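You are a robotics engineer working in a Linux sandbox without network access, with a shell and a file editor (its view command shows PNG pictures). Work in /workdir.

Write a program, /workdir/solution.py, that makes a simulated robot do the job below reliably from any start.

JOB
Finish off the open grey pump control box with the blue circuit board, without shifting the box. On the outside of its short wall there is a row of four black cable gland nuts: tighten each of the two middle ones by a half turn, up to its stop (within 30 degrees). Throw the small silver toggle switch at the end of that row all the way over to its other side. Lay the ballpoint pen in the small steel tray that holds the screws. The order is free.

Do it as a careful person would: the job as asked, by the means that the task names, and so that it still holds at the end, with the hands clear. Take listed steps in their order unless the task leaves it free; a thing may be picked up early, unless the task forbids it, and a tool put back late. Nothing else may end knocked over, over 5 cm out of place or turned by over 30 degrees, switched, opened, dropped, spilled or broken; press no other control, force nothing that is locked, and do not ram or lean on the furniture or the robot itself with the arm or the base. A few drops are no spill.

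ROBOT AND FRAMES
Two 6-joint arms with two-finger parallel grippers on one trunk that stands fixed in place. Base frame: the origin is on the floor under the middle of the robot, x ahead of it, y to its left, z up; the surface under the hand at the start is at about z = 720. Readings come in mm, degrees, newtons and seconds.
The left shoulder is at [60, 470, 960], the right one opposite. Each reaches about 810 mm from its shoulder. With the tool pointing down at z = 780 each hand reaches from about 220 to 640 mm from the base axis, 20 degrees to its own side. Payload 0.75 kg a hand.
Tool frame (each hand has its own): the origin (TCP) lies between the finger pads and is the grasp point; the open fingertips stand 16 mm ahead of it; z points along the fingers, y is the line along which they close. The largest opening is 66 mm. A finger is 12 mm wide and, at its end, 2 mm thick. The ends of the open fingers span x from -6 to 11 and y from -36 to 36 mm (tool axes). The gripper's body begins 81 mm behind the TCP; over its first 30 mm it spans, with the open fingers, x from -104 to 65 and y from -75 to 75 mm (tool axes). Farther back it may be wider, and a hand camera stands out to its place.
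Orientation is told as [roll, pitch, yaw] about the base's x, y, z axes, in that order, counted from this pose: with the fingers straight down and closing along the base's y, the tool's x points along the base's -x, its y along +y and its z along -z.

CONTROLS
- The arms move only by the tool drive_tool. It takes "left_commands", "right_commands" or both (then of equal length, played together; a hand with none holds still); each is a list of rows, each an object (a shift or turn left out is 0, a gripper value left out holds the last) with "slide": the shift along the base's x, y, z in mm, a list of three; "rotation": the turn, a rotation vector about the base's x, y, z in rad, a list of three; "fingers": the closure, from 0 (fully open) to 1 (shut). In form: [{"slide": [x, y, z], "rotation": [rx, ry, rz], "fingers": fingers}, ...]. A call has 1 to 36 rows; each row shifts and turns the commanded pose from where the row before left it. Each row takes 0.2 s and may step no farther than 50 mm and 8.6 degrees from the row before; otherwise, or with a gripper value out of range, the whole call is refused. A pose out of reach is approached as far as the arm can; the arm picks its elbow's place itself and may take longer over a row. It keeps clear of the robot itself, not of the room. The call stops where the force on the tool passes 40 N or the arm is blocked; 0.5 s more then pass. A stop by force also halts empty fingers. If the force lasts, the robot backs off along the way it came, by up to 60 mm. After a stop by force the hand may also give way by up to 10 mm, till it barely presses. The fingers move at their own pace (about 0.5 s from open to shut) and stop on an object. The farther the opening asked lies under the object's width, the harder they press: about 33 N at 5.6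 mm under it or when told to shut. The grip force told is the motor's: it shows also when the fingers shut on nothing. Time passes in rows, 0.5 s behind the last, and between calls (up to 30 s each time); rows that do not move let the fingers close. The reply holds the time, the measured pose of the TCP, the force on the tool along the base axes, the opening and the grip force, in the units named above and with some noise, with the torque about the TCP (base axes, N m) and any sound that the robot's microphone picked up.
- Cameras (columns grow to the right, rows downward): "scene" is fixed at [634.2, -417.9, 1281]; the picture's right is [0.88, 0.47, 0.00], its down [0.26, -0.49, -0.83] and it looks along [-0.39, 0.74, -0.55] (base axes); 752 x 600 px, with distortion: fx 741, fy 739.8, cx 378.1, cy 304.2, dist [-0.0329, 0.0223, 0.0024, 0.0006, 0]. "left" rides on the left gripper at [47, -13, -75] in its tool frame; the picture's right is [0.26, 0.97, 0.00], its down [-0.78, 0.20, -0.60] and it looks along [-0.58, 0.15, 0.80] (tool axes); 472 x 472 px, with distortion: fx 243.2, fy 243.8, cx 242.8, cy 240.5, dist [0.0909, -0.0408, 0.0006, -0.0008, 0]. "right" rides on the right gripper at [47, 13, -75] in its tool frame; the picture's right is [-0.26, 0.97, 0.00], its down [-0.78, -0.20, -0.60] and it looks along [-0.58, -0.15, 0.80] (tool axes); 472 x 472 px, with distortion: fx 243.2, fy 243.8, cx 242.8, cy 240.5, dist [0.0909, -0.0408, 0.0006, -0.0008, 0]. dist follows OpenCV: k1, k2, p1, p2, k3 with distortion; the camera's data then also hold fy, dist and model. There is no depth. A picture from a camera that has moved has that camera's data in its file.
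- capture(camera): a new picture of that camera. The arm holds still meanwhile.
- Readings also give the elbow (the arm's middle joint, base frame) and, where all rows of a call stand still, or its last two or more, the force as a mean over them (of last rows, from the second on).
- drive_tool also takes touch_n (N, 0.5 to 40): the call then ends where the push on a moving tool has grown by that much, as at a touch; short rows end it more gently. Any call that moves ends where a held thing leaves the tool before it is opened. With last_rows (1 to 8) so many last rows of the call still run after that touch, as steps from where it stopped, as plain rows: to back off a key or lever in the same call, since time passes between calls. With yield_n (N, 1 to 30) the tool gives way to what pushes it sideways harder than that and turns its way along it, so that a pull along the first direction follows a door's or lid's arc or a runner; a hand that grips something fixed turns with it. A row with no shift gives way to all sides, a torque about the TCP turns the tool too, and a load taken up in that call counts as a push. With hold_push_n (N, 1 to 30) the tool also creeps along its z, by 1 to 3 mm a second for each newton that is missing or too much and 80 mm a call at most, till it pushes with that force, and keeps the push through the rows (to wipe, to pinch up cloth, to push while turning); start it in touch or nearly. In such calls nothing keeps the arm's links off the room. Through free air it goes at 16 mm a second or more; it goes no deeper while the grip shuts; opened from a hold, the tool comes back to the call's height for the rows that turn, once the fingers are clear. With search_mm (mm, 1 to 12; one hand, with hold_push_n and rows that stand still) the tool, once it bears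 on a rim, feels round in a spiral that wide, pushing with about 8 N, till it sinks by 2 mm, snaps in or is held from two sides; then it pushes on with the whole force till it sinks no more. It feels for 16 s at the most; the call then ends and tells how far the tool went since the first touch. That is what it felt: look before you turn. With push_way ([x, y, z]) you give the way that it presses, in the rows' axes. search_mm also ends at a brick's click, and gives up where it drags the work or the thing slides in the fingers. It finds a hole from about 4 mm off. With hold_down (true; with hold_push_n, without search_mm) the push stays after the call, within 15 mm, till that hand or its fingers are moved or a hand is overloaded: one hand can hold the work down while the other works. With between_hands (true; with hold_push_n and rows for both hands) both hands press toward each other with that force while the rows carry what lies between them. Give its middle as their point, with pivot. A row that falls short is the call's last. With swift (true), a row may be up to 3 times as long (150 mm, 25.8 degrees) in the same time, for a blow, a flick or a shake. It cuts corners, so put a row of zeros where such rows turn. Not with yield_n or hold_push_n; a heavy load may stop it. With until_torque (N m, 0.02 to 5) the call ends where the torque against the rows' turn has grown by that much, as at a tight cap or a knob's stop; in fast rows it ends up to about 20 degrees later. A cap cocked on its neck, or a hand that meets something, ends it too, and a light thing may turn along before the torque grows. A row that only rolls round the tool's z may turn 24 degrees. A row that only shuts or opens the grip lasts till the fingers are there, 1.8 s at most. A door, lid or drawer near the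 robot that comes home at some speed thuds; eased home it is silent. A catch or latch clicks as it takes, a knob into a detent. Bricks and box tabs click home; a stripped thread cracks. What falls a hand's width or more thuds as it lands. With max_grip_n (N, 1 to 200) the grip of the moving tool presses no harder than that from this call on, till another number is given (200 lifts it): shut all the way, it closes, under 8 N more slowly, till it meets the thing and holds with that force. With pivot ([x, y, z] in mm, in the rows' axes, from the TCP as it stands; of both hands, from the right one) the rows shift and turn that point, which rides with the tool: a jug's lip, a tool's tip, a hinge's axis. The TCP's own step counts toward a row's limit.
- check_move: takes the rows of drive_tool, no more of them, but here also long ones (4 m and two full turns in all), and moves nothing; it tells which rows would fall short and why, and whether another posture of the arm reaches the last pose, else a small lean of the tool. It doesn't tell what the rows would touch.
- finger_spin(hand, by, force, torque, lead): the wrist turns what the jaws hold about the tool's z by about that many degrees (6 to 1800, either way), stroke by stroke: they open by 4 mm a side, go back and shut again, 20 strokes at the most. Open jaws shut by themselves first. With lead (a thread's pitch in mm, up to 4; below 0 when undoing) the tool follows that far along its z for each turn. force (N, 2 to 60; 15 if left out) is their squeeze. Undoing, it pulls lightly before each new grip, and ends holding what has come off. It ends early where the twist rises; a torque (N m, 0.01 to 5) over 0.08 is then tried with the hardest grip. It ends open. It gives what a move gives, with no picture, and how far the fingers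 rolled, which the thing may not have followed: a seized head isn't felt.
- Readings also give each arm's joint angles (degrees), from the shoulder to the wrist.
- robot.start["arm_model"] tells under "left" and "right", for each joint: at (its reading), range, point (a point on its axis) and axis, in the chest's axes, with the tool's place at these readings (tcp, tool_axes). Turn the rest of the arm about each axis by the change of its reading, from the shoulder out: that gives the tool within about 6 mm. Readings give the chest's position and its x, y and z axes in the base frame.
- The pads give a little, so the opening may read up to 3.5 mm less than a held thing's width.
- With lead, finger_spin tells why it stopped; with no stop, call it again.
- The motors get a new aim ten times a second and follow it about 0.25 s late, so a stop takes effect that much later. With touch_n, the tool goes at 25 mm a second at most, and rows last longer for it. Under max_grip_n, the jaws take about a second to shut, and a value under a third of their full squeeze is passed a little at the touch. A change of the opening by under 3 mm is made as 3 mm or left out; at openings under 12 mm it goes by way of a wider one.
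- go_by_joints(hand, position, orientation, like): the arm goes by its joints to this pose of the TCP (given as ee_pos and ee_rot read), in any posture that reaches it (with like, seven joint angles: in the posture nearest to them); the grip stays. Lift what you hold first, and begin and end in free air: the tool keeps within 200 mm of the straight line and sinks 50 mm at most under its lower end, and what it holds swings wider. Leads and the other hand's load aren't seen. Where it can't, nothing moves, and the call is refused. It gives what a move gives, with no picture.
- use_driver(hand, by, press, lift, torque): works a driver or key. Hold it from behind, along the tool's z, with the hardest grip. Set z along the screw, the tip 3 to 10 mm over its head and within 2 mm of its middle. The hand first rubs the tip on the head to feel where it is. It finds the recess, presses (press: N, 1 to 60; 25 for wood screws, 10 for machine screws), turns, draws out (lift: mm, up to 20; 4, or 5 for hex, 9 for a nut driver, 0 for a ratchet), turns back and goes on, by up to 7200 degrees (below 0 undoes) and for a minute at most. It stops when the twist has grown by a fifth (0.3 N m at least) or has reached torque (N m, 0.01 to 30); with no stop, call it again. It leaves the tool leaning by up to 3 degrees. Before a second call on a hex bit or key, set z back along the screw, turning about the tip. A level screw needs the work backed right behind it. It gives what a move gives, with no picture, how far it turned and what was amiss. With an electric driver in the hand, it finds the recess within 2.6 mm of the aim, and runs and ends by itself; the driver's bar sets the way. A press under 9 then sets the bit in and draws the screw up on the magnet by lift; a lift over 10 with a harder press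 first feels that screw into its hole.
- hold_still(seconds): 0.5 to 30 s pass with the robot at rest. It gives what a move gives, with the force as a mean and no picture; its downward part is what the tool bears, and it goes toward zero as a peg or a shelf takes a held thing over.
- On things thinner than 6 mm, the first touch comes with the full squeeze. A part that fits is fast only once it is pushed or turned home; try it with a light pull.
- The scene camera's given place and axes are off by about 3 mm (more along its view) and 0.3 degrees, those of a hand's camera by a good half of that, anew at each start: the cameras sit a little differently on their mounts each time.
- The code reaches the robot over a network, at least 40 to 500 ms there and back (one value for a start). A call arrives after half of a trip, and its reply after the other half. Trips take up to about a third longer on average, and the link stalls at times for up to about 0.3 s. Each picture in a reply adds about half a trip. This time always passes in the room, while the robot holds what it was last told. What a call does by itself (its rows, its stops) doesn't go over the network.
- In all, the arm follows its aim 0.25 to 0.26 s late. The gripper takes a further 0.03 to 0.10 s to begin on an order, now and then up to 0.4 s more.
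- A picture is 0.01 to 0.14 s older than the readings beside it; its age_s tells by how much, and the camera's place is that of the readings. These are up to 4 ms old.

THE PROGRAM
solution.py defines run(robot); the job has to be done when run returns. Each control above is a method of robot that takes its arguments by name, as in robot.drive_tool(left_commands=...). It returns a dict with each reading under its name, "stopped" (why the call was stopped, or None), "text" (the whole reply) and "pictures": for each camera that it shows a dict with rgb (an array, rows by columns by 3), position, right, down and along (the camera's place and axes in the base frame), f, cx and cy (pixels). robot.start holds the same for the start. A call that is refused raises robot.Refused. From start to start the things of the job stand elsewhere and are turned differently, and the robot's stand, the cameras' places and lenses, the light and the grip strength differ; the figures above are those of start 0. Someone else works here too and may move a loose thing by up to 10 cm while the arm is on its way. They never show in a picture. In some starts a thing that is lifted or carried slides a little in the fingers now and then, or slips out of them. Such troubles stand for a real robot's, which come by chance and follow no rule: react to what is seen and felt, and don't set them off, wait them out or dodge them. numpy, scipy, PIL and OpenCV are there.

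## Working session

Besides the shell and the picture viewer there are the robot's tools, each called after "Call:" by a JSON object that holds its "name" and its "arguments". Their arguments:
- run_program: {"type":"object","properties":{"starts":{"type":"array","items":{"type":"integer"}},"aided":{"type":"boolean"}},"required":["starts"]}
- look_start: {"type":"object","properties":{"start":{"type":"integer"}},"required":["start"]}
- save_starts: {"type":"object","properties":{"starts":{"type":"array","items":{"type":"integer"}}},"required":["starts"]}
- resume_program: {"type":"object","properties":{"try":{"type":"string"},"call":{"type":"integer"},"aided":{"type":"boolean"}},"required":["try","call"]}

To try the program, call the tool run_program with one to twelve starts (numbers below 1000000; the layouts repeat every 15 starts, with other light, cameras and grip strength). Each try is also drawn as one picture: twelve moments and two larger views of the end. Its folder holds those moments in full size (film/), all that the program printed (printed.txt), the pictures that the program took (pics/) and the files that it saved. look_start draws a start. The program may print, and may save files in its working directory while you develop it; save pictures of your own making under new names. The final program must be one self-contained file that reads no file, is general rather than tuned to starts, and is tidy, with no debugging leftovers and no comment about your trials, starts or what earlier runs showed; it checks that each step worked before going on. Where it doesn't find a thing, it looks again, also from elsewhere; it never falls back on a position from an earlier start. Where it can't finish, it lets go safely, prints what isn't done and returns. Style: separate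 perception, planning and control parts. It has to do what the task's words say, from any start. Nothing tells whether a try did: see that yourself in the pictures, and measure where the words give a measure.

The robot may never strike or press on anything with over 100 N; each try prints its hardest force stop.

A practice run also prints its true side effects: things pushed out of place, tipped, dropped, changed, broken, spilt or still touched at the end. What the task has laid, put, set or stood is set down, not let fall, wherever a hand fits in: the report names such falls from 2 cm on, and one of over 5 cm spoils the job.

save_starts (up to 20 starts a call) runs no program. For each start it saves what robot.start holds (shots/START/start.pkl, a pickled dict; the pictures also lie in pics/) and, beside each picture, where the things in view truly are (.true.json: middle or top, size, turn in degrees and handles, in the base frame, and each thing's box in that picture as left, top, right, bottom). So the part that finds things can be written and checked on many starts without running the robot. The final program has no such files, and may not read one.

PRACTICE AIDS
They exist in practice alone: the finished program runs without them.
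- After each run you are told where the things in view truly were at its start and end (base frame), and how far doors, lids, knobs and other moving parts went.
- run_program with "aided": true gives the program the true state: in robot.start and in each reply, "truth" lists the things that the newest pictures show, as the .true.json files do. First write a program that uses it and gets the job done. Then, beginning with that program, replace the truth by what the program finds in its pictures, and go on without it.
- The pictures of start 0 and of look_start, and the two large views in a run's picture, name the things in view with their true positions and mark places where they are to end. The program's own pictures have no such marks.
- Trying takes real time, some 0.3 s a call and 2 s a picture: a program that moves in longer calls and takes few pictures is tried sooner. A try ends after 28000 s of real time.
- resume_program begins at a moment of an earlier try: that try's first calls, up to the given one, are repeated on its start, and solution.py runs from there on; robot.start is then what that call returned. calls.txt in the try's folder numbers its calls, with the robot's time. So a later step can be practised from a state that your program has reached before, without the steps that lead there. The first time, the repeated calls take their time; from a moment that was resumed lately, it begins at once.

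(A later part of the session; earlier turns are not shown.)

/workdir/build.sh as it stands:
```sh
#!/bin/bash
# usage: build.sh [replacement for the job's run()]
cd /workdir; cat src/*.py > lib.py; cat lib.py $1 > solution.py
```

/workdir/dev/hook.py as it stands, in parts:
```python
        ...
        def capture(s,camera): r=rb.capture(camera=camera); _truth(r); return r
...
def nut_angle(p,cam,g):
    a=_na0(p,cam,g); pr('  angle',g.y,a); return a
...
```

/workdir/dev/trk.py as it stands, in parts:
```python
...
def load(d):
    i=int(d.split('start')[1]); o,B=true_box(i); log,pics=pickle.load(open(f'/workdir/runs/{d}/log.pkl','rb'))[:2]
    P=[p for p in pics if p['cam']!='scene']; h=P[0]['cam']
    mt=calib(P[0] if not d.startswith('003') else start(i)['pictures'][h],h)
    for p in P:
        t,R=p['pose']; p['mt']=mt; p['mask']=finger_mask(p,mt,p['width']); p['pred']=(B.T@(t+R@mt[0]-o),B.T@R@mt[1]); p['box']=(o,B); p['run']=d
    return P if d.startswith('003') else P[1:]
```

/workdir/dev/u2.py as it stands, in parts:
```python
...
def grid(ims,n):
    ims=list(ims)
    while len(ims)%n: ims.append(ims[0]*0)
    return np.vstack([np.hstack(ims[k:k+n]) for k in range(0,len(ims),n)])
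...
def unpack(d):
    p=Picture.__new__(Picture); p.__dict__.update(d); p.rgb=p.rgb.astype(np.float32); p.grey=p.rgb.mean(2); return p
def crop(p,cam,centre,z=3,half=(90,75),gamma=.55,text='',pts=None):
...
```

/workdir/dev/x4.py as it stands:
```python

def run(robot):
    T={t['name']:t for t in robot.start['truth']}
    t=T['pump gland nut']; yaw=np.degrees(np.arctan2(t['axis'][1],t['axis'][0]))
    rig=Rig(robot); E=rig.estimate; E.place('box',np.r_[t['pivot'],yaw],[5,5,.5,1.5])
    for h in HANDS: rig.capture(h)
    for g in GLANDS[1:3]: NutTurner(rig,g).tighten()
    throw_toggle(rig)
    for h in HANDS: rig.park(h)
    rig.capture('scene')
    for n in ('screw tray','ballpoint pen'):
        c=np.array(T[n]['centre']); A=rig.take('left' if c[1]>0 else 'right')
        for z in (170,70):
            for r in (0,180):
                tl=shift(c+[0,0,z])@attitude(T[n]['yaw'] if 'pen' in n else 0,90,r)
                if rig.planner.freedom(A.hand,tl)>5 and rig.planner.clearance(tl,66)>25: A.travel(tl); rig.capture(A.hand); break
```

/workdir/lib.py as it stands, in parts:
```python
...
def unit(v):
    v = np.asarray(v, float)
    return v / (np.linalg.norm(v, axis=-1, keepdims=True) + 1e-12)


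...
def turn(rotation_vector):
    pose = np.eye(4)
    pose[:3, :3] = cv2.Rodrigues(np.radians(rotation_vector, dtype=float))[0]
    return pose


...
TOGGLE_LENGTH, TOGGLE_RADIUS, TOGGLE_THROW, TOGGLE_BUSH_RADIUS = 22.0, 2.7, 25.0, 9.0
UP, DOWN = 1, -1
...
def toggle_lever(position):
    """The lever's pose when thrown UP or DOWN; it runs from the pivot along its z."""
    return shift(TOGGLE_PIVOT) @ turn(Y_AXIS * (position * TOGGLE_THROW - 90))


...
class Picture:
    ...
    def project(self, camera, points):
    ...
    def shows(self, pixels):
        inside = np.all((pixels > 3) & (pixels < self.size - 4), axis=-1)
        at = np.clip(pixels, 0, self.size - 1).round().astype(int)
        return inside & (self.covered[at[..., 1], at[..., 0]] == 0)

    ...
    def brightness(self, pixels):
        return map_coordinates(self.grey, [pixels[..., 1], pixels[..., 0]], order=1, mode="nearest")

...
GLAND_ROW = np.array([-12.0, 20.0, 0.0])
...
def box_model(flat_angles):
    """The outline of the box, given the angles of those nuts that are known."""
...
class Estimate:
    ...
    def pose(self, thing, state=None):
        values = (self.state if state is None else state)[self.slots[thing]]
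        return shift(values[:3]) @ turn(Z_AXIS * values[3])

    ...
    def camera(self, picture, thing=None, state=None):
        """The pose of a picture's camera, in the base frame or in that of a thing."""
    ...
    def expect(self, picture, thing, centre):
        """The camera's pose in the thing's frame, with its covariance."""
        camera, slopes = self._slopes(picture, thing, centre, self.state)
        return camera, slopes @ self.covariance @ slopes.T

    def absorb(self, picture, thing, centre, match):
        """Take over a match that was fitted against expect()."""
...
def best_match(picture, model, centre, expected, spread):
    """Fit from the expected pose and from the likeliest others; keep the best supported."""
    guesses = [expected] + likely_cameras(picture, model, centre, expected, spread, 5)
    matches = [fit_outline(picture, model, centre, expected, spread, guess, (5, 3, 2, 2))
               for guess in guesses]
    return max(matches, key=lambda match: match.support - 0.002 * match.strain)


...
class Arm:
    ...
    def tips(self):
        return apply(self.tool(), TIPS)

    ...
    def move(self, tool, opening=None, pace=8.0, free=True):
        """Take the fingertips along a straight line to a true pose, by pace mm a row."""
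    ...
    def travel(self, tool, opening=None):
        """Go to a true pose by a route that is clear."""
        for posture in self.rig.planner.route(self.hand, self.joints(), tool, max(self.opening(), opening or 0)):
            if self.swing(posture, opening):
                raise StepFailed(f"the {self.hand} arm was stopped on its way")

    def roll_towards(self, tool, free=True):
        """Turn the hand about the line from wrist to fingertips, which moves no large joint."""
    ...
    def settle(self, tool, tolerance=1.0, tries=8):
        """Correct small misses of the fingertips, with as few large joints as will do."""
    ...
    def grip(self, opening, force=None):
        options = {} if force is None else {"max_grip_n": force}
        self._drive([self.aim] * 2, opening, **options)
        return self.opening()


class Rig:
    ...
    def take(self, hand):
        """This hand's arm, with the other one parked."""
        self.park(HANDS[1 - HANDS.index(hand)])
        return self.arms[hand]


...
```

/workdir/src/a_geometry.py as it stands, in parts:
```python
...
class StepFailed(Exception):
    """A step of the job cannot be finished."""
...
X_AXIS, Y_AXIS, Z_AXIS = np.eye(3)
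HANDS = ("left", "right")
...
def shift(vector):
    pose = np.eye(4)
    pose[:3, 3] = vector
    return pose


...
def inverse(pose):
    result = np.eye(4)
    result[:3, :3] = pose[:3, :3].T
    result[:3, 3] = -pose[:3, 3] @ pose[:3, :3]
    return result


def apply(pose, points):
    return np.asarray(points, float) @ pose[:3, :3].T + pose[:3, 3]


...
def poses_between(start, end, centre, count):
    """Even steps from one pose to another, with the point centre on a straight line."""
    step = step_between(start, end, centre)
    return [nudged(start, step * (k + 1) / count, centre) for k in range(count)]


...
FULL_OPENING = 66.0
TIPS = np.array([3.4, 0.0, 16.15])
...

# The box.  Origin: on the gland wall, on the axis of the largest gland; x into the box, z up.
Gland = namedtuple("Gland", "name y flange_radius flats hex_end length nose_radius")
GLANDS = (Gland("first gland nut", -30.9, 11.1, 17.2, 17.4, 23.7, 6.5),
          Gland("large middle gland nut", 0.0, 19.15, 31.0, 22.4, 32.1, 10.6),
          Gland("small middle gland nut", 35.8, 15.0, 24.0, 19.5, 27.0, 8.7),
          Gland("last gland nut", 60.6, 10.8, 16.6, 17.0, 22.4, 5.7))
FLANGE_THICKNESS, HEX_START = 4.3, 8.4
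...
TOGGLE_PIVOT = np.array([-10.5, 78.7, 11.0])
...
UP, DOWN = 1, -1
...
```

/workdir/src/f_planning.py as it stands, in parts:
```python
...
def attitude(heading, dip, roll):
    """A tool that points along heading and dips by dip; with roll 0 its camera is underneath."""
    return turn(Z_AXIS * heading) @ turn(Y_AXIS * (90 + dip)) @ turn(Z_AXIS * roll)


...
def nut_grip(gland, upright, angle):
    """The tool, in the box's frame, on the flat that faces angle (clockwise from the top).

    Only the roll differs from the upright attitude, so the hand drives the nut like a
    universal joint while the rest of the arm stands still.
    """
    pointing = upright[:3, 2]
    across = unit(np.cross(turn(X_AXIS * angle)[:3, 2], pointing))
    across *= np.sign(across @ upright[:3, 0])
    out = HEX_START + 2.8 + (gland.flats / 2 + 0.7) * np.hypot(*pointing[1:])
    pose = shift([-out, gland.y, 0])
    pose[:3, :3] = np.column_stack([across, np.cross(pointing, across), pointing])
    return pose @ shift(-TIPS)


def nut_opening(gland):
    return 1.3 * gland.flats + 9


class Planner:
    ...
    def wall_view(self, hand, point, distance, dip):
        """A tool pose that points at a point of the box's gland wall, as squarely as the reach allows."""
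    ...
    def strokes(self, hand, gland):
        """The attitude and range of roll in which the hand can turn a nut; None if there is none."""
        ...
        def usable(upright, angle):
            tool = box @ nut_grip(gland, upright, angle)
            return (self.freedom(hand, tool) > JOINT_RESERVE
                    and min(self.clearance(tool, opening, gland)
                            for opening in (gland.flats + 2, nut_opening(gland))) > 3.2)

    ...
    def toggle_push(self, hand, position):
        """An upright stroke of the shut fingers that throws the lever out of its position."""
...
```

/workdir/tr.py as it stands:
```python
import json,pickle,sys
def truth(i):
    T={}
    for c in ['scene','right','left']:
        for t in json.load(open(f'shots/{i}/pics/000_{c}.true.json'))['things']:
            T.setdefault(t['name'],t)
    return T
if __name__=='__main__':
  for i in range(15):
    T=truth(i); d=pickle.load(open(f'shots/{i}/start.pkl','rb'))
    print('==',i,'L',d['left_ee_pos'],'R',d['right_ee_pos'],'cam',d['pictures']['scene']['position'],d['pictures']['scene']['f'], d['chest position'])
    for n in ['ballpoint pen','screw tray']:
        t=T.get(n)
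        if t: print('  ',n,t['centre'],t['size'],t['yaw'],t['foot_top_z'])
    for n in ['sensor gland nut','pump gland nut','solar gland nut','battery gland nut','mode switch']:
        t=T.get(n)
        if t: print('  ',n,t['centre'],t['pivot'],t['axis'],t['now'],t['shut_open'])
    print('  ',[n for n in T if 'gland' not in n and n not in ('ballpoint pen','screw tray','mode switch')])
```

```bash
cd /workdir && python3 - <<'E'
s=open('src/a_geometry.py').read()
s=s.replace('''"name y flange_radius flats hex_end length nose_radius")''','''"name y flange_radius flats hex_end length nose_radius stop_angle")''')
s=s.replace("23.7, 6.5)","23.7, 6.5, None)").replace("32.1, 10.6)","32.1, 10.6, 21.0)").replace("27.0, 8.7)","27.0, 8.7, 8.0)").replace("22.4, 5.7)","22.4, 5.7, None)")
s=s.replace("x into the box, z up.\n","x into the box, z up.\n# stop_angle tells where a flat of the nut faces at its stop, clockwise from the top.\n")
open('src/a_geometry.py','w').write(s)
s=open('src/f_planning.py').read()
s=s.replace("HEX_START + 2.8 +","HEX_START + 1.6 +").replace("nut_opening(gland))) > 3.2)","nut_opening(gland))) > 2.5)")
open('src/f_planning.py','w').write(s)
E
cat > src/j_job.py <<'E'


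# ======================================================================================
# The job: nuts and toggle
# ======================================================================================

HALF_TURN = 180.0
OVERTURN = 20.0     # by which the fingers slip on round a nut that has met its stop
NUT_SQUEEZE = 3.0   # newtons: enough to turn a nut, too little to drag the box


def look_at_box(rig, arm):
    """Correct the estimate from a hand's picture.

    Gives the picture and its camera in the box's frame, or None if the glands are not made out.
    """
    picture = rig.capture(arm.hand)
    match = best_match(picture, box_model({}), GLAND_ROW, *rig.estimate.expect(picture, "box", GLAND_ROW))
    if match.support < 0.3:
        return None
    rig.estimate.absorb(picture, "box", GLAND_ROW, match)
    return picture, match.camera


def view_wall(rig, arm, point, distance, dip):
    """Look at a point of the gland wall, and from other places if the first does not do."""
    for farther, steeper in ((0, 0), (40, 12), (15, -10), (90, 0)):
        arm.travel(rig.planner.wall_view(arm.hand, point, distance + farther, dip + steeper), FULL_OPENING)
        if view := look_at_box(rig, arm):
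            return view
    raise StepFailed("the gland row is not seen where it should be")


def best_hand(plan):
    """The hand for which plan(hand) gives the best result."""
    merits = {hand: result.merit for hand in HANDS if (result := plan(hand))}
    if not merits:
        raise StepFailed("neither hand reaches it")
    return max(merits, key=merits.get)


class NutTurner:
    """Tightens one gland nut stroke by stroke, keeping count of the turn that is still to go."""

    def __init__(self, rig, gland):
        self.rig, self.gland = rig, gland
        self.arm = rig.take(best_hand(lambda hand: rig.planner.strokes(hand, gland)))
        self.middle = np.array([-gland.hex_end, gland.y, 0.0])
        self.plan = None
        self.to_go = HALF_TURN

    def tighten(self):
        for distance in (140, 70):
            view_wall(self.rig, self.arm, self.middle, distance, 55)
        for _ in range(3):
            self.plan = self.rig.planner.strokes(self.arm.hand, self.gland)
            if self.plan is None:
                raise StepFailed("the hand does not reach it")
            self._work()
            self.to_go = self._seen_shortfall()
            if not self.to_go:
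                return
        raise StepFailed(f"it seems to be {self.to_go:.0f} degrees from its stop")

    def _seen_shortfall(self):
        """How far the flats stand from where the stop would leave them; 0 if no view objects."""
        angles = [nut_angle(*view_wall(self.rig, self.arm, self.middle, distance, 55), self.gland)
                  for distance in (55, 85)]
        shortfalls = [(self.gland.stop_angle - angle) % 60 for angle in angles if angle is not None]
        return max(shortfalls) if shortfalls and all(15 < rest < 45 for rest in shortfalls) else 0

    def _grip_pose(self, angle, offset=(0, 0, 0)):
        return self.rig.estimate.pose("box") @ shift(offset) @ nut_grip(self.gland, self.plan.attitude, angle)

    def _next_stroke(self):
        """The flat to take, and the angles at which the fingers take it and leave it."""
        first, last = self.plan.first, self.plan.last
        earliest = min(first - 10, last - 75)
        flat = earliest + (self.gland.stop_angle - self.to_go - earliest) % 60
        start = max(flat, first)
        return flat, start, np.clip(flat + self.to_go + OVERTURN, start + 8, last)

    def _holds(self):
        return -2 < self.arm.opening() - self.gland.flats < 6

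    def _work(self):
        """Go in, make the strokes that take the nut to its stop, and come out again."""
        arm, opening = self.arm, nut_opening(self.gland)
        standoff = -26 * self.plan.attitude[:3, 2] * [1, 1, 0.4]
        start = end = self._next_stroke()[1]
        arm.travel(self._grip_pose(start, standoff), opening)
        if not look_at_box(self.rig, arm):
            raise StepFailed("it is not made out from close by")
        arm.settle(self._grip_pose(start, standoff), 1.5)
        arm.move(self._grip_pose(start), pace=4)
        for _ in range(10):
            flat, start, end = self._next_stroke()
            arm.roll_towards(self._grip_pose(start))
            look_at_box(self.rig, arm)
            if arm.settle(self._grip_pose(start)):
                arm.grip(0, NUT_SQUEEZE)
            if self._holds():
                arm.roll_towards(self._grip_pose(end), free=False)
                self.to_go -= (end - flat) * self._holds()
            else:
                end = start
            arm.grip(opening)
            look_at_box(self.rig, arm)
            if self.to_go < -OVERTURN / 2:
                break
            arm.settle(self._grip_pose(end), 1.8)
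        arm.move(self._grip_pose(end, standoff), pace=4)
        if self.to_go > 0:
            raise StepFailed("the fingers keep slipping off it")


def throw_toggle(rig):
    arm = rig.take(best_hand(lambda hand: rig.planner.toggle_push(hand, UP)))
    view_wall(rig, arm, TOGGLE_PIVOT - 30 * Y_AXIS, 140, 55)
    view_wall(rig, arm, TOGGLE_PIVOT - 10 * Y_AXIS, 70, 35)
    view_wall(rig, arm, TOGGLE_PIVOT - 25 * Y_AXIS, 45, 30)
    position = UP
    push = rig.planner.toggle_push(arm.hand, position)

    def placed(tool, offset=(0, 0, 0)):
        return rig.estimate.pose("box") @ shift(offset) @ tool

    standoff = -25 * push.start[:3, 2] * [1, 1, 0.4]
    arm.grip(0, NUT_SQUEEZE)
    arm.travel(placed(push.start, standoff))
    look_at_box(rig, arm)
    arm.move(placed(push.start), pace=4)
    look_at_box(rig, arm)
    arm.settle(placed(push.start), 1.2)
    lead = np.zeros(3)
    for tool in poses_between(push.start, shift(-position * 12 * Z_AXIS) @ push.end, TOGGLE_PIVOT, 11):
        arm.move(placed(tool, lead), pace=2, free=False)
        miss = apply(tool, TIPS) - apply(inverse(rig.estimate.pose("box")), arm.tips())
        lead = np.clip(lead + 0.6 * miss, -3, 3) * [1, 1, 0]
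    arm.move(placed(push.start), pace=4)
    arm.move(placed(push.start, standoff), pace=4)
    view_wall(rig, arm, TOGGLE_PIVOT - 10 * Y_AXIS, 70, 35)
    view_wall(rig, arm, TOGGLE_PIVOT - 25 * Y_AXIS, 45, 30)
    view_wall(rig, arm, TOGGLE_PIVOT - 30 * Y_AXIS, 140, 55)
E
cat > dev/strokes.py <<'E'
import sys,re,glob
for d in sys.argv[1:]:
    L=open(d+'/out.txt').read().split('\n'); out=[]; prev=None
    for l in L:
        m=re.match(r'. (\S+) \[(.*?)\] miss \[(.*?)\] w (\S+) \| (\S+) (\S+) (\S+) \[(.*?)\]',l)
        if l.startswith('angle'): out.append('A'+l.split()[-1])
        if not m: continue
        if m[1].startswith('roll') and prev and prev[1].startswith('grip'):
            k=5 if abs(float(m[2].split()[1]))<15 else 6; f=31 if k==5 else 24
            out.append('%d>%d(w%.1f>%.1f %s)'%(float(prev[k]),float(m[k]),float(prev[4])-f,float(m[4])-f,','.join('%.0f'%float(x) for x in m[3].split())))
        if prev and prev[8]!=m[8]: out.append('B['+','.join(m[8].split())+']')
        prev=m
    print(d.split('_')[-1],*out,'T',prev[7], 'minsup',min(float(x) for x in re.findall(r'sup (\S+)','\n'.join(L))))
E
./build.sh "dev/x4.py dev/hook.py"
```

```text
(no output)
```

Call:
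{"name": "run_program", "arguments": {"starts": [6,23,19,15], "aided": true}}

```text
start 6: the program ran to its end; ended at 302 s after 138 calls; force stops 0; side effects: none; picture: runs/012_start6/film.png
truly, at the start (base frame, mm): ballpoint pen middle [223.0, -68.0, 724.0], turned 53.0 degrees; screw tray middle [345.0, 100.0, 728.0], turned -178.0 degrees; pump gland nut middle [530.0, -166.0, 767.0], turned to 0.0 degrees (shut 0.0, open 180.0); solar gland nut middle [561.0, -148.0, 767.0], turned to 0.0 degrees (shut 0.0, open 180.0); mode switch middle [595.0, -121.0, 784.0], turned to -25.0 degrees (shut -25.0, open 25.0); knurled cover screw middle [342.0, 90.0, 728.0], turned -130.0 degrees; knurled cover screw middle [343.0, 67.0, 728.0], turned -130.0 degrees; knurled cover screw middle [341.0, 113.0, 728.0], turned -130.0 degrees; knurled cover screw middle [340.0, 136.0, 728.0], turned -130.0 degrees; sensor gland nut middle [506.0, -186.0, 767.0], turned to 0.0 degrees (shut 0.0, open 180.0); minus array plug middle [440.0, -199.0, 729.0], turned 127.0 degrees; TANK terminal screw middle [542.0, -247.0, 766.0], turned to 0.0 degrees (shut 0.0, open 360.0); speed knob middle [552.0, -285.0, 773.0], turned to 0.0 degrees (shut 0.0, open 270.0); COM2 terminal screw middle [550.0, -242.0, 766.0], turned to 0.0 degrees (shut 0.0, open 360.0); plus array plug middle [246.0, -346.0, 729.0], turned -45.0 degrees; COM1 terminal screw middle [558.0, -236.0, 766.0], turned to 0.0 degrees (shut 0.0, open 360.0)
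truly, at the end (base frame, mm): ballpoint pen middle [223.0, -68.0, 724.0], turned 53.0 degrees; screw tray middle [345.0, 100.0, 728.0], turned -178.0 degrees; pump gland nut middle [530.0, -167.0, 767.0], turned to 180.0 degrees (shut 0.0, open 180.0); solar gland nut middle [561.0, -149.0, 767.0], turned to 180.0 degrees (shut 0.0, open 180.0); mode switch middle [594.0, -121.0, 772.0], turned to 25.0 degrees (shut -25.0, open 25.0); knurled cover screw middle [343.0, 67.0, 728.0], turned -130.0 degrees; knurled cover screw middle [342.0, 90.0, 728.0], turned -130.0 degrees; knurled cover screw middle [341.0, 113.0, 728.0], turned -130.0 degrees; knurled cover screw middle [340.0, 136.0, 728.0], turned -130.0 degrees; minus array plug middle [440.0, -199.0, 729.0], turned 127.0 degrees; plus array plug middle [246.0, -346.0, 729.0], turned -45.0 degrees; sensor gland nut middle [506.0, -187.0, 767.0], turned to 0.0 degrees (shut 0.0, open 180.0); TANK terminal screw middle [542.0, -248.0, 766.0], turned to 0.0 degrees (shut 0.0, open 360.0); battery gland nut middle [583.0, -137.0, 767.0], turned to 0.0 degrees (shut 0.0, open 180.0); COM2 terminal screw middle [550.0, -243.0, 766.0], turned to 0.0 degrees (shut 0.0, open 360.0); COM1 terminal screw middle [558.0, -237.0, 766.0], turned to 0.0 degrees (shut 0.0, open 360.0)
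truly, parts that move: pump gland nut turns from 0 (shut) to 180 (open) degrees: 0 at the start, 0 to 180 on the way, 180 at the end; solar gland nut turns from 0 (shut) to 180 (open) degrees: 0 at the start, 0 to 180 on the way, 180 at the end; mode switch turns from -25 (shut) to 25 (open) degrees: -25 at the start, -25 to 25 on the way, 25 at the end; sensor gland nut turns from 0 (shut) to 180 (open) degrees: 0 at the start, 0 to 0 on the way, 0 at the end; TANK terminal screw turns from 0 (shut) to 360 (open) degrees: 0 at the start, 0 to 0 on the way, 0 at the end; speed knob turns from 0 (shut) to 270 (open) degrees: 0 at the start, 0 to 0 on the way, 0 at the end; COM2 terminal screw turns from 0 (shut) to 360 (open) degrees: 0 at the start, 0 to 0 on the way, 0 at the end; COM1 terminal screw turns from 0 (shut) to 360 (open) degrees: 0 at the start, 0 to 0 on the way, 0 at the end

start 23: the program ran to its end; ended at 245 s after 130 calls; force stops 0; side effects: none; picture: runs/012_start23/film.png
truly, at the start (base frame, mm): ballpoint pen middle [282.0, 59.0, 724.0], turned -16.0 degrees; screw tray middle [506.0, 45.0, 728.0], turned 121.0 degrees; pump gland nut middle [530.0, -166.0, 767.0], turned to 0.0 degrees (shut 0.0, open 180.0); solar gland nut middle [561.0, -148.0, 767.0], turned to 0.0 degrees (shut 0.0, open 180.0); mode switch middle [595.0, -121.0, 784.0], turned to -25.0 degrees (shut -25.0, open 25.0); sensor gland nut middle [506.0, -186.0, 767.0], turned to 0.0 degrees (shut 0.0, open 180.0); minus array plug middle [440.0, -199.0, 729.0], turned 126.0 degrees; TANK terminal screw middle [542.0, -247.0, 766.0], turned to 0.0 degrees (shut 0.0, open 360.0); COM2 terminal screw middle [550.0, -242.0, 766.0], turned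 to 0.0 degrees (shut 0.0, open 360.0); COM1 terminal screw middle [558.0, -237.0, 766.0], turned to 0.0 degrees (shut 0.0, open 360.0); WELL terminal screw middle [566.0, -231.0, 766.0], turned to 0.0 degrees (shut 0.0, open 360.0); speed knob middle [552.0, -285.0, 773.0], turned to 0.0 degrees (shut 0.0, open 270.0); W terminal screw middle [579.0, -222.0, 766.0], turned to 0.0 degrees (shut 0.0, open 360.0); battery gland nut middle [583.0, -137.0, 767.0], turned to 0.0 degrees (shut 0.0, open 180.0); V terminal screw middle [587.0, -217.0, 766.0], turned to 0.0 degrees (shut 0.0, open 360.0); U terminal screw middle [595.0, -212.0, 766.0], turned to 0.0 degrees (shut 0.0, open 360.0)
truly, at the end (base frame, mm): ballpoint pen middle [282.0, 59.0, 724.0], turned -16.0 degrees; screw tray middle [506.0, 45.0, 728.0], turned 121.0 degrees; pump gland nut middle [529.0, -167.0, 767.0], turned to 180.0 degrees (shut 0.0, open 180.0); solar gland nut middle [561.0, -149.0, 767.0], turned to 180.0 degrees (shut 0.0, open 180.0); mode switch middle [594.0, -122.0, 772.0], turned to 25.0 degrees (shut -25.0, open 25.0); knurled cover screw middle [476.0, 31.0, 728.0], turned 169.0 degrees; knurled cover screw middle [496.0, 43.0, 728.0], turned 169.0 degrees; knurled cover screw middle [515.0, 55.0, 728.0], turned 169.0 degrees; knurled cover screw middle [535.0, 67.0, 728.0], turned 169.0 degrees; minus array plug middle [440.0, -199.0, 729.0], turned 126.0 degrees; sensor gland nut middle [505.0, -187.0, 767.0], turned to 0.0 degrees (shut 0.0, open 180.0); fuse carrier middle [334.0, -653.0, 799.0], turned -135.0 degrees; plus array plug middle [246.0, -346.0, 729.0], turned -45.0 degrees; P+ fork lug middle [191.0, -481.0, 724.0], turned 69.0 degrees; battery gland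 nut middle [582.0, -138.0, 767.0], turned to 0.0 degrees (shut 0.0, open 180.0); terminal screwdriver middle [219.0, -554.0, 732.0], turned -43.0 degrees
truly, parts that move: pump gland nut turns from 0 (shut) to 180 (open) degrees: 0 at the start, 0 to 180 on the way, 180 at the end; solar gland nut turns from 0 (shut) to 180 (open) degrees: 0 at the start, 0 to 180 on the way, 180 at the end; mode switch turns from -25 (shut) to 25 (open) degrees: -25 at the start, -25 to 25 on the way, 25 at the end; sensor gland nut turns from 0 (shut) to 180 (open) degrees: 0 at the start, 0 to 0 on the way, 0 at the end; TANK terminal screw turns from 0 (shut) to 360 (open) degrees: 0 at the start, 0 to 0 on the way, 0 at the end; COM2 terminal screw turns from 0 (shut) to 360 (open) degrees: 0 at the start, 0 to 0 on the way, 0 at the end; COM1 terminal screw turns from 0 (shut) to 360 (open) degrees: 0 at the start, 0 to 0 on the way, 0 at the end; WELL terminal screw turns from 0 (shut) to 360 (open) degrees: 0 at the start, 0 to 0 on the way, 0 at the end

start 19: the program ran to its end; ended at 235 s after 129 calls; force stops 0; side effects: none; picture: runs/012_start19/film.png
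truly, at the start (base frame, mm): ballpoint pen middle [565.0, -188.0, 724.0], turned 41.0 degrees; screw tray middle [319.0, 46.0, 728.0], turned -167.0 degrees; pump gland nut middle [590.0, 177.0, 767.0], turned to 0.0 degrees (shut 0.0, open 180.0); solar gland nut middle [572.0, 208.0, 767.0], turned to 0.0 degrees (shut 0.0, open 180.0); mode switch middle [545.0, 241.0, 784.0], turned to -25.0 degrees (shut -25.0, open 25.0); knurled cover screw middle [323.0, 13.0, 728.0], turned -119.0 degrees; knurled cover screw middle [318.0, 35.0, 728.0], turned -119.0 degrees; U fork lug middle [358.0, 436.0, 724.0], turned 23.0 degrees; knurled cover screw middle [313.0, 58.0, 728.0], turned -119.0 degrees; battery gland nut middle [561.0, 230.0, 767.0], turned to 0.0 degrees (shut 0.0, open 180.0); V fork lug middle [336.0, 414.0, 724.0], turned 18.0 degrees; knurled cover screw middle [308.0, 80.0, 728.0], turned -119.0 degrees; black array lead middle [342.0, 318.0, 723.0]; W fork lug middle [313.0, 391.0, 724.0], turned 12.0 degrees; brown pump wire middle [341.0, 571.0, 723.0]; blue pump wire middle [323.0, 574.0, 723.0]
truly, at the end (base frame, mm): ballpoint pen middle [565.0, -188.0, 724.0], turned 41.0 degrees; screw tray middle [319.0, 46.0, 728.0], turned -167.0 degrees; pump gland nut middle [590.0, 177.0, 767.0], turned to 180.0 degrees (shut 0.0, open 180.0); solar gland nut middle [572.0, 208.0, 767.0], turned to 180.0 degrees (shut 0.0, open 180.0); mode switch middle [545.0, 242.0, 772.0], turned to 25.0 degrees (shut -25.0, open 25.0); plus array plug middle [771.0, -108.0, 729.0], turned 45.0 degrees; minus array plug middle [623.0, 86.0, 729.0], turned -143.0 degrees; knurled cover screw middle [323.0, 13.0, 728.0], turned -119.0 degrees; V fork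 lug middle [336.0, 414.0, 724.0], turned 18.0 degrees; W fork lug middle [313.0, 391.0, 724.0], turned 12.0 degrees; U fork lug middle [358.0, 436.0, 724.0], turned 23.0 degrees; sensor gland nut middle [610.0, 153.0, 767.0], turned to 0.0 degrees (shut 0.0, open 180.0); knurled cover screw middle [318.0, 35.0, 728.0], turned -119.0 degrees; black array lead middle [342.0, 318.0, 723.0]; P+ fork lug middle [905.0, -162.0, 724.0], turned 159.0 degrees; knurled cover screw middle [313.0, 58.0, 728.0], turned -119.0 degrees
truly, parts that move: pump gland nut turns from 0 (shut) to 180 (open) degrees: 0 at the start, 0 to 180 on the way, 180 at the end; solar gland nut turns from 0 (shut) to 180 (open) degrees: 0 at the start, 0 to 180 on the way, 180 at the end; mode switch turns from -25 (shut) to 25 (open) degrees: -25 at the start, -25 to 25 on the way, 25 at the end; battery gland nut turns from 0 (shut) to 180 (open) degrees: 0 at the start, 0 to 0 on the way, 0 at the end; COM1 terminal screw turns from 0 (shut) to 360 (open) degrees: 0 at the start, 0 to 0 on the way, 0 at the end; sensor gland nut turns from 0 (shut) to 180 (open) degrees: 0 at the start, 0 to 0 on the way, 0 at the end; COM2 terminal screw turns from 0 (shut) to 360 (open) degrees: 0 at the start, 0 to 0 on the way, 0 at the end; TANK terminal screw turns from 0 (shut) to 360 (open) degrees: 0 at the start, 0 to 0 on the way, 0 at the end

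start 15: the program ran to its end; ended at 258 s after 124 calls; force stops 0; side effects: none; picture: runs/012_start15/film.png
truly, at the start (base frame, mm): ballpoint pen middle [414.0, 47.0, 724.0], turned 154.0 degrees; screw tray middle [382.0, 266.0, 728.0], turned 27.0 degrees; pump gland nut middle [592.0, 57.0, 767.0], turned to 0.0 degrees (shut 0.0, open 180.0); solar gland nut middle [602.0, 92.0, 767.0], turned to 0.0 degrees (shut 0.0, open 180.0); mode switch middle [606.0, 135.0, 784.0], turned to -25.0 degrees (shut -25.0, open 25.0); knurled cover screw middle [380.0, 277.0, 728.0], turned 76.0 degrees; knurled cover screw middle [370.0, 297.0, 728.0], turned 76.0 degrees; knurled cover screw middle [391.0, 256.0, 728.0], turned 76.0 degrees; knurled cover screw middle [402.0, 236.0, 728.0], turned 76.0 degrees; black array lead middle [517.0, 332.0, 723.0]; W fork lug middle [548.0, 405.0, 724.0], turned -33.0 degrees; V fork lug middle [580.0, 405.0, 724.0], turned -27.0 degrees; battery gland nut middle [609.0, 116.0, 767.0], turned to 0.0 degrees (shut 0.0, open 180.0); U fork lug middle [612.0, 405.0, 724.0], turned -22.0 degrees; minus array plug middle [551.0, -30.0, 729.0], turned 171.0 degrees; sensor gland nut middle [589.0, 26.0, 767.0], turned to 0.0 degrees (shut 0.0, open 180.0)
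truly, at the end (base frame, mm): ballpoint pen middle [414.0, 47.0, 724.0], turned 154.0 degrees; screw tray middle [382.0, 266.0, 728.0], turned 27.0 degrees; pump gland nut middle [594.0, 59.0, 767.0], turned to 180.0 degrees (shut 0.0, open 180.0); solar gland nut middle [604.0, 94.0, 767.0], turned to 180.0 degrees (shut 0.0, open 180.0); mode switch middle [608.0, 137.0, 772.0], turned to 25.0 degrees (shut -25.0, open 25.0); minus array plug middle [551.0, -30.0, 729.0], turned 171.0 degrees; sensor gland nut middle [591.0, 28.0, 767.0], turned to 0.0 degrees (shut 0.0, open 180.0); knurled cover screw middle [402.0, 236.0, 728.0], turned 76.0 degrees; battery gland nut middle [611.0, 118.0, 767.0], turned to 0.0 degrees (shut 0.0, open 180.0); knurled cover screw middle [391.0, 256.0, 728.0], turned 76.0 degrees; knurled cover screw middle [380.0, 277.0, 728.0], turned 76.0 degrees; TANK terminal screw middle [659.0, 10.0, 766.0], turned to 0.0 degrees (shut 0.0, open 360.0); COM2 terminal screw middle [662.0, 19.0, 766.0], turned to 0.0 degrees (shut 0.0, open 360.0); COM1 terminal screw middle [664.0, 29.0, 766.0], turned to 0.0 degrees (shut 0.0, open 360.0); WELL terminal screw middle [666.0, 38.0, 766.0], turned to 0.0 degrees (shut 0.0, open 360.0); W terminal screw middle [668.0, 53.0, 766.0], turned to 0.0 degrees (shut 0.0, open 360.0)
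truly, parts that move: pump gland nut turns from 0 (shut) to 180 (open) degrees: 0 at the start, 0 to 180 on the way, 180 at the end; solar gland nut turns from 0 (shut) to 180 (open) degrees: 0 at the start, 0 to 180 on the way, 180 at the end; mode switch turns from -25 (shut) to 25 (open) degrees: -25 at the start, -25 to 25 on the way, 25 at the end; battery gland nut turns from 0 (shut) to 180 (open) degrees: 0 at the start, 0 to 0 on the way, 0 at the end; sensor gland nut turns from 0 (shut) to 180 (open) degrees: 0 at the start, 0 to 0 on the way, 0 at the end; B+ terminal screw turns from 0 (shut) to 360 (open) degrees: 0 at the start, 0 to 0 on the way, 0 at the end; W terminal screw turns from 0 (shut) to 360 (open) degrees: 0 at the start, 0 to 0 on the way, 0 at the end; V terminal screw turns from 0 (shut) to 360 (open) degrees: 0 at the start, 0 to 0 on the way, 0 at the end
```

```bash
cd /workdir && python3 dev/strokes.py runs/012_*
```

```text
start15 0>76(w2.7>2.7 -0,-1,0) B[0,1,0] 74>136(w3.5>2.5 0,-1,1) B[0,0,0] 136>136(w18.7>18.7 1,-1,2) B[1,1,0] 134>180(w3.6>3.5 -1,-3,0) B[1,0,0] A25 A31 0>17(w2.4>1.9 -1,-1,-1) 22>77(w2.0>1.7 -2,-2,-3) B[1,1,0] 77>137(w2.4>2.0 -1,-2,-1) B[2,1,0] 137>180(w2.5>3.4 -2,-2,-2) B[2,2,0] A11 A12 T 25.0 minsup 0.49
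start19 1>72(w2.1>1.0 -2,-0,1) 72>72(w18.0>18.0 0,1,1) 71>129(w2.1>1.4 -2,-1,0) 129>129(w18.3>18.3 0,2,-0) 129>180(w2.1>2.8 -1,0,1) A24 A22 0>23(w2.3>1.2 -1,-0,0) 23>23(w16.3>16.3 0,2,0) 24>82(w1.9>0.8 -1,1,1) 82>82(w16.0>16.0 1,1,1) 82>143(w2.3>0.8 -2,-0,1) 143>143(w16.0>16.0 0,2,0) 144>180(w2.3>3.0 -1,-0,0) A8 A7 T 25.0 minsup 0.52
start23 0>20(w3.3>2.0 -1,-0,1) 20>78(w0.6>0.6 -2,1,2) 80>140(w0.6>1.0 -2,0,1) B[0,-1,0] 140>180(w0.6>3.0 -2,-0,2) A17 A20 0>29(w2.9>2.5 -0,-0,0) 29>29(w16.5>16.5 -0,-0,-0) 29>92(w2.2>3.5 1,-0,0) 92>92(w16.5>16.5 -1,0,-2) 92>154(w2.5>3.2 1,-0,-0) B[-1,-1,0] 154>154(w16.1>16.1 -0,-0,-1) 153>180(w2.2>3.9 -1,0,2) A7 A7 T 25.0 minsup 0.34
start6 0>19(w3.3>2.2 -2,-1,0) 19>80(w1.9>1.7 -2,-1,-1) 79>140(w1.9>1.4 -2,-0,1) 140>180(w2.2>4.1 -2,-1,1) A19 A19 0>28(w3.0>3.5 -0,-1,-1) 28>28(w16.5>16.5 0,-0,-1) 28>87(w2.2>3.5 1,-1,-0) B[0,-1,0] 87>145(w1.7>2.2 -1,0,1) 145>180(w1.9>3.5 -1,2,3) A6 A7 T 25.0 minsup 0.35
```

```bash
cd /workdir/dev && cat > t31.py <<'E'
from u2 import *
def lever(a): return shift(TOGGLE_PIVOT)@turn(Y_AXIS*(-a-90))
def views(pat):
    for d in sorted(glob.glob(pat)):
        L,S=pickle.load(open(d+'/log.pkl','rb'))
        for k,e in enumerate(L):
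            if 'box' in e['fits'] and 'view_wall' in e['tag'] and e['truth']['solar gland nut']['now']>170: yield d[-7:]+' %d'%k,unpack(e['p']),e['fits']['box'],e['truth']['mode switch']['now']
if __name__=='__main__':
    ims=[]
    for d in sorted(glob.glob('../runs/012*')):
        for n,p,cam,a in list(views(d))[-6:]:
            ims.append(crop(p,cam,TOGGLE_PIVOT+[-8,0,0],z=2,half=(50,45),gamma=.8,text=n[-5:],pts=[apply(lever(a),[[0,0,0],[0,0,22]])]))
    cv2.imwrite('../v/a.png',grid(ims,6))
E
python3 t31.py
```

```text
(no output)
```

View /workdir/v/a.png

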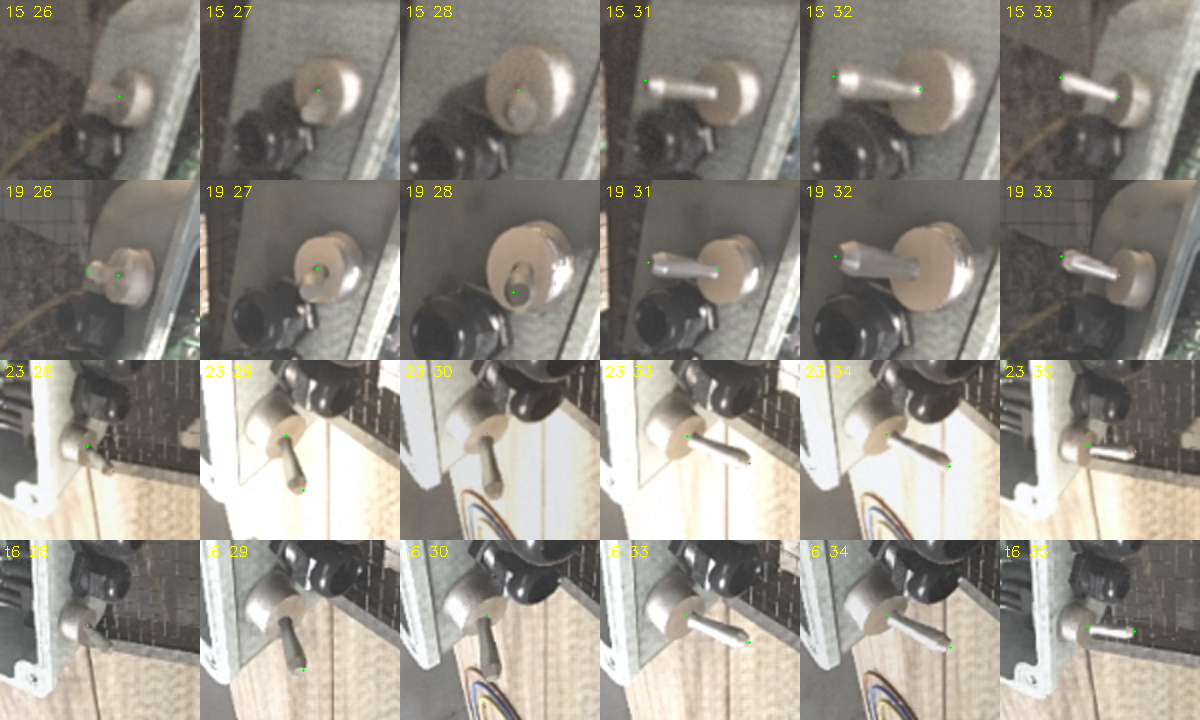

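```bash
cd /workdir && cat >> src/c_models.py <<'E'


LEVER_POSITIONS = np.linspace(1.2 * DOWN, 1.2 * UP, 25)


def lever_evidence(picture, camera):
    """For each of LEVER_POSITIONS, how clearly the picture shows both long edges of the lever."""
    lengths = np.linspace(6, TOGGLE_LENGTH - 4, 14)[:, None]
    radii = np.interp(lengths, [0, TOGGLE_LENGTH - 4], [0.6 * TOGGLE_RADIUS, TOGGLE_RADIUS])
    evidence = []
    for position in LEVER_POSITIONS:
        axis = toggle_lever(position)[:3, 2]
        across = unit(np.cross(axis, TOGGLE_PIVOT - camera[:3, 3]))
        middles = TOGGLE_PIVOT + lengths * axis + np.linspace(-1.2, 1.2, 9)[:, None, None] * across
        inner, outer = (np.log(10 + picture.brightness(picture.project(
            camera, [middles + side * (radii + margin) * across for side in (-1, 1)])))
            for margin in (-0.7, 0.7))
        evidence.append(np.sqrt(np.minimum(np.abs(inner - outer), 0.3).mean(2).prod(0)).max())
    return np.array(evidence)
E
./build.sh "" ; cd dev; cat > t32.py <<'E'
from u2 import *
for d in sorted(glob.glob('../runs/009*')+glob.glob('../runs/01[012]*')):
    L,S=pickle.load(open(d+'/log.pkl','rb')); o=[]
    for k,e in enumerate(L):
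        if 'box' in e['fits'] and 'view_wall' in e['tag']:
            p,cam,a=unpack(e['p']),e['fits']['box'],e['truth']['mode switch']['now']
            v=cam[:3,3]-TOGGLE_PIVOT; az=np.degrees(np.arcsin(unit(v)[1]))
            if not p.shows(p.project(cam,TOGGLE_PIVOT+[-15,0,0])): continue
            if abs(az)<18 and a<-20: continue
            s=lever_evidence(p,cam); b=s.argmax(); r=s[np.abs(LEVER_POSITIONS-LEVER_POSITIONS[b])>.55].max()
            o.append('%d/%d(%.1f az%d)'%(a,round(-25*LEVER_POSITIONS[b]),r/s[b],az))
    print(d[-11:],*o)
E
python3 t32.py
```

```text
/009_start5 8/22(0.9 az13) 8/30(1.0 az5)
/009_start6 -25/12(0.9 az-32) -25/-12(0.8 az-40) -25/-27(0.8 az-46) -25/-25(0.7 az-46) -25/-15(0.8 az-40) -25/-5(0.9 az-31) -25/25(0.9 az-37) -25/-25(0.7 az-45) -25/-25(0.7 az-45) -25/27(0.8 az-38) -25/-30(1.0 az-31) -25/-27(0.6 az-45) 0/3(0.8 az-45) 0/0(0.9 az-30)
010_start13 -25/-22(0.8 az-29) -25/-27(0.7 az-38) -25/-22(0.7 az-43) -25/-25(0.5 az-43) -25/-30(0.7 az-38) -25/-20(0.8 az-22) -25/-27(0.8 az-28) -25/-25(0.8 az-34) -25/-25(0.7 az-34) -25/-27(0.7 az-29)
/010_start4
/010_start5
011_start20
/011_start4
/011_start6 -25/8(0.9 az-32) -25/-25(0.6 az-44) -25/20(0.9 az-31) -25/-27(0.8 az-43)
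012_start15 25/3(1.0 az14) 25/30(1.0 az9) 25/30(1.0 az4)
012_start19 25/30(1.0 az14) 25/30(0.9 az9) 25/30(1.0 az3)
012_start23 -25/10(0.9 az-34) -25/-25(0.8 az-42) -25/-25(0.4 az-47) -25/-25(0.9 az-40) -25/30(1.0 az-31) -25/-25(0.6 az-40) -25/-25(0.5 az-46) -25/20(0.8 az-36) -25/-18(0.9 az-31) -25/-27(0.3 az-45) -25/-27(0.3 az-54) 25/30(0.8 az-45) 25/25(0.3 az-53) 25/25(1.0 az-30)
/012_start6 -25/12(0.9 az-32) -25/-25(0.8 az-43) -25/-25(0.7 az-45) -25/-27(0.9 az-40) -25/-15(0.9 az-31) -25/-25(0.8 az-43) -25/-25(0.7 az-45) -25/15(0.9 az-36) -25/-18(0.9 az-30) -25/-25(0.6 az-45) -25/-27(0.5 az-54) 25/25(0.7 az-44) 25/25(0.6 az-54) 25/25(1.0 az-30)
```

```bash
cd /workdir/dev && cat > t33.py <<'E'
from u2 import *
ims=[]; h=[]
for d in sorted(glob.glob('../runs/012*')):
    L,S=pickle.load(open(d+'/log.pkl','rb'))
    for k,e in enumerate(L):
        if e['p']['name']=='scene': ims.append(e['p']['rgb'][:,:,::-1]); h+=[x['p']['rgb'][:,:,::-1] for x in L[k+1:]]
cv2.imwrite('../v/a.png',grid(ims,2)); print(len(h)); cv2.imwrite('../v/b.png',cv2.resize(grid(h[:12],4),None,fx=.8,fy=.8,interpolation=cv2.INTER_AREA))
E
python3 t33.py
```

```text
13
```

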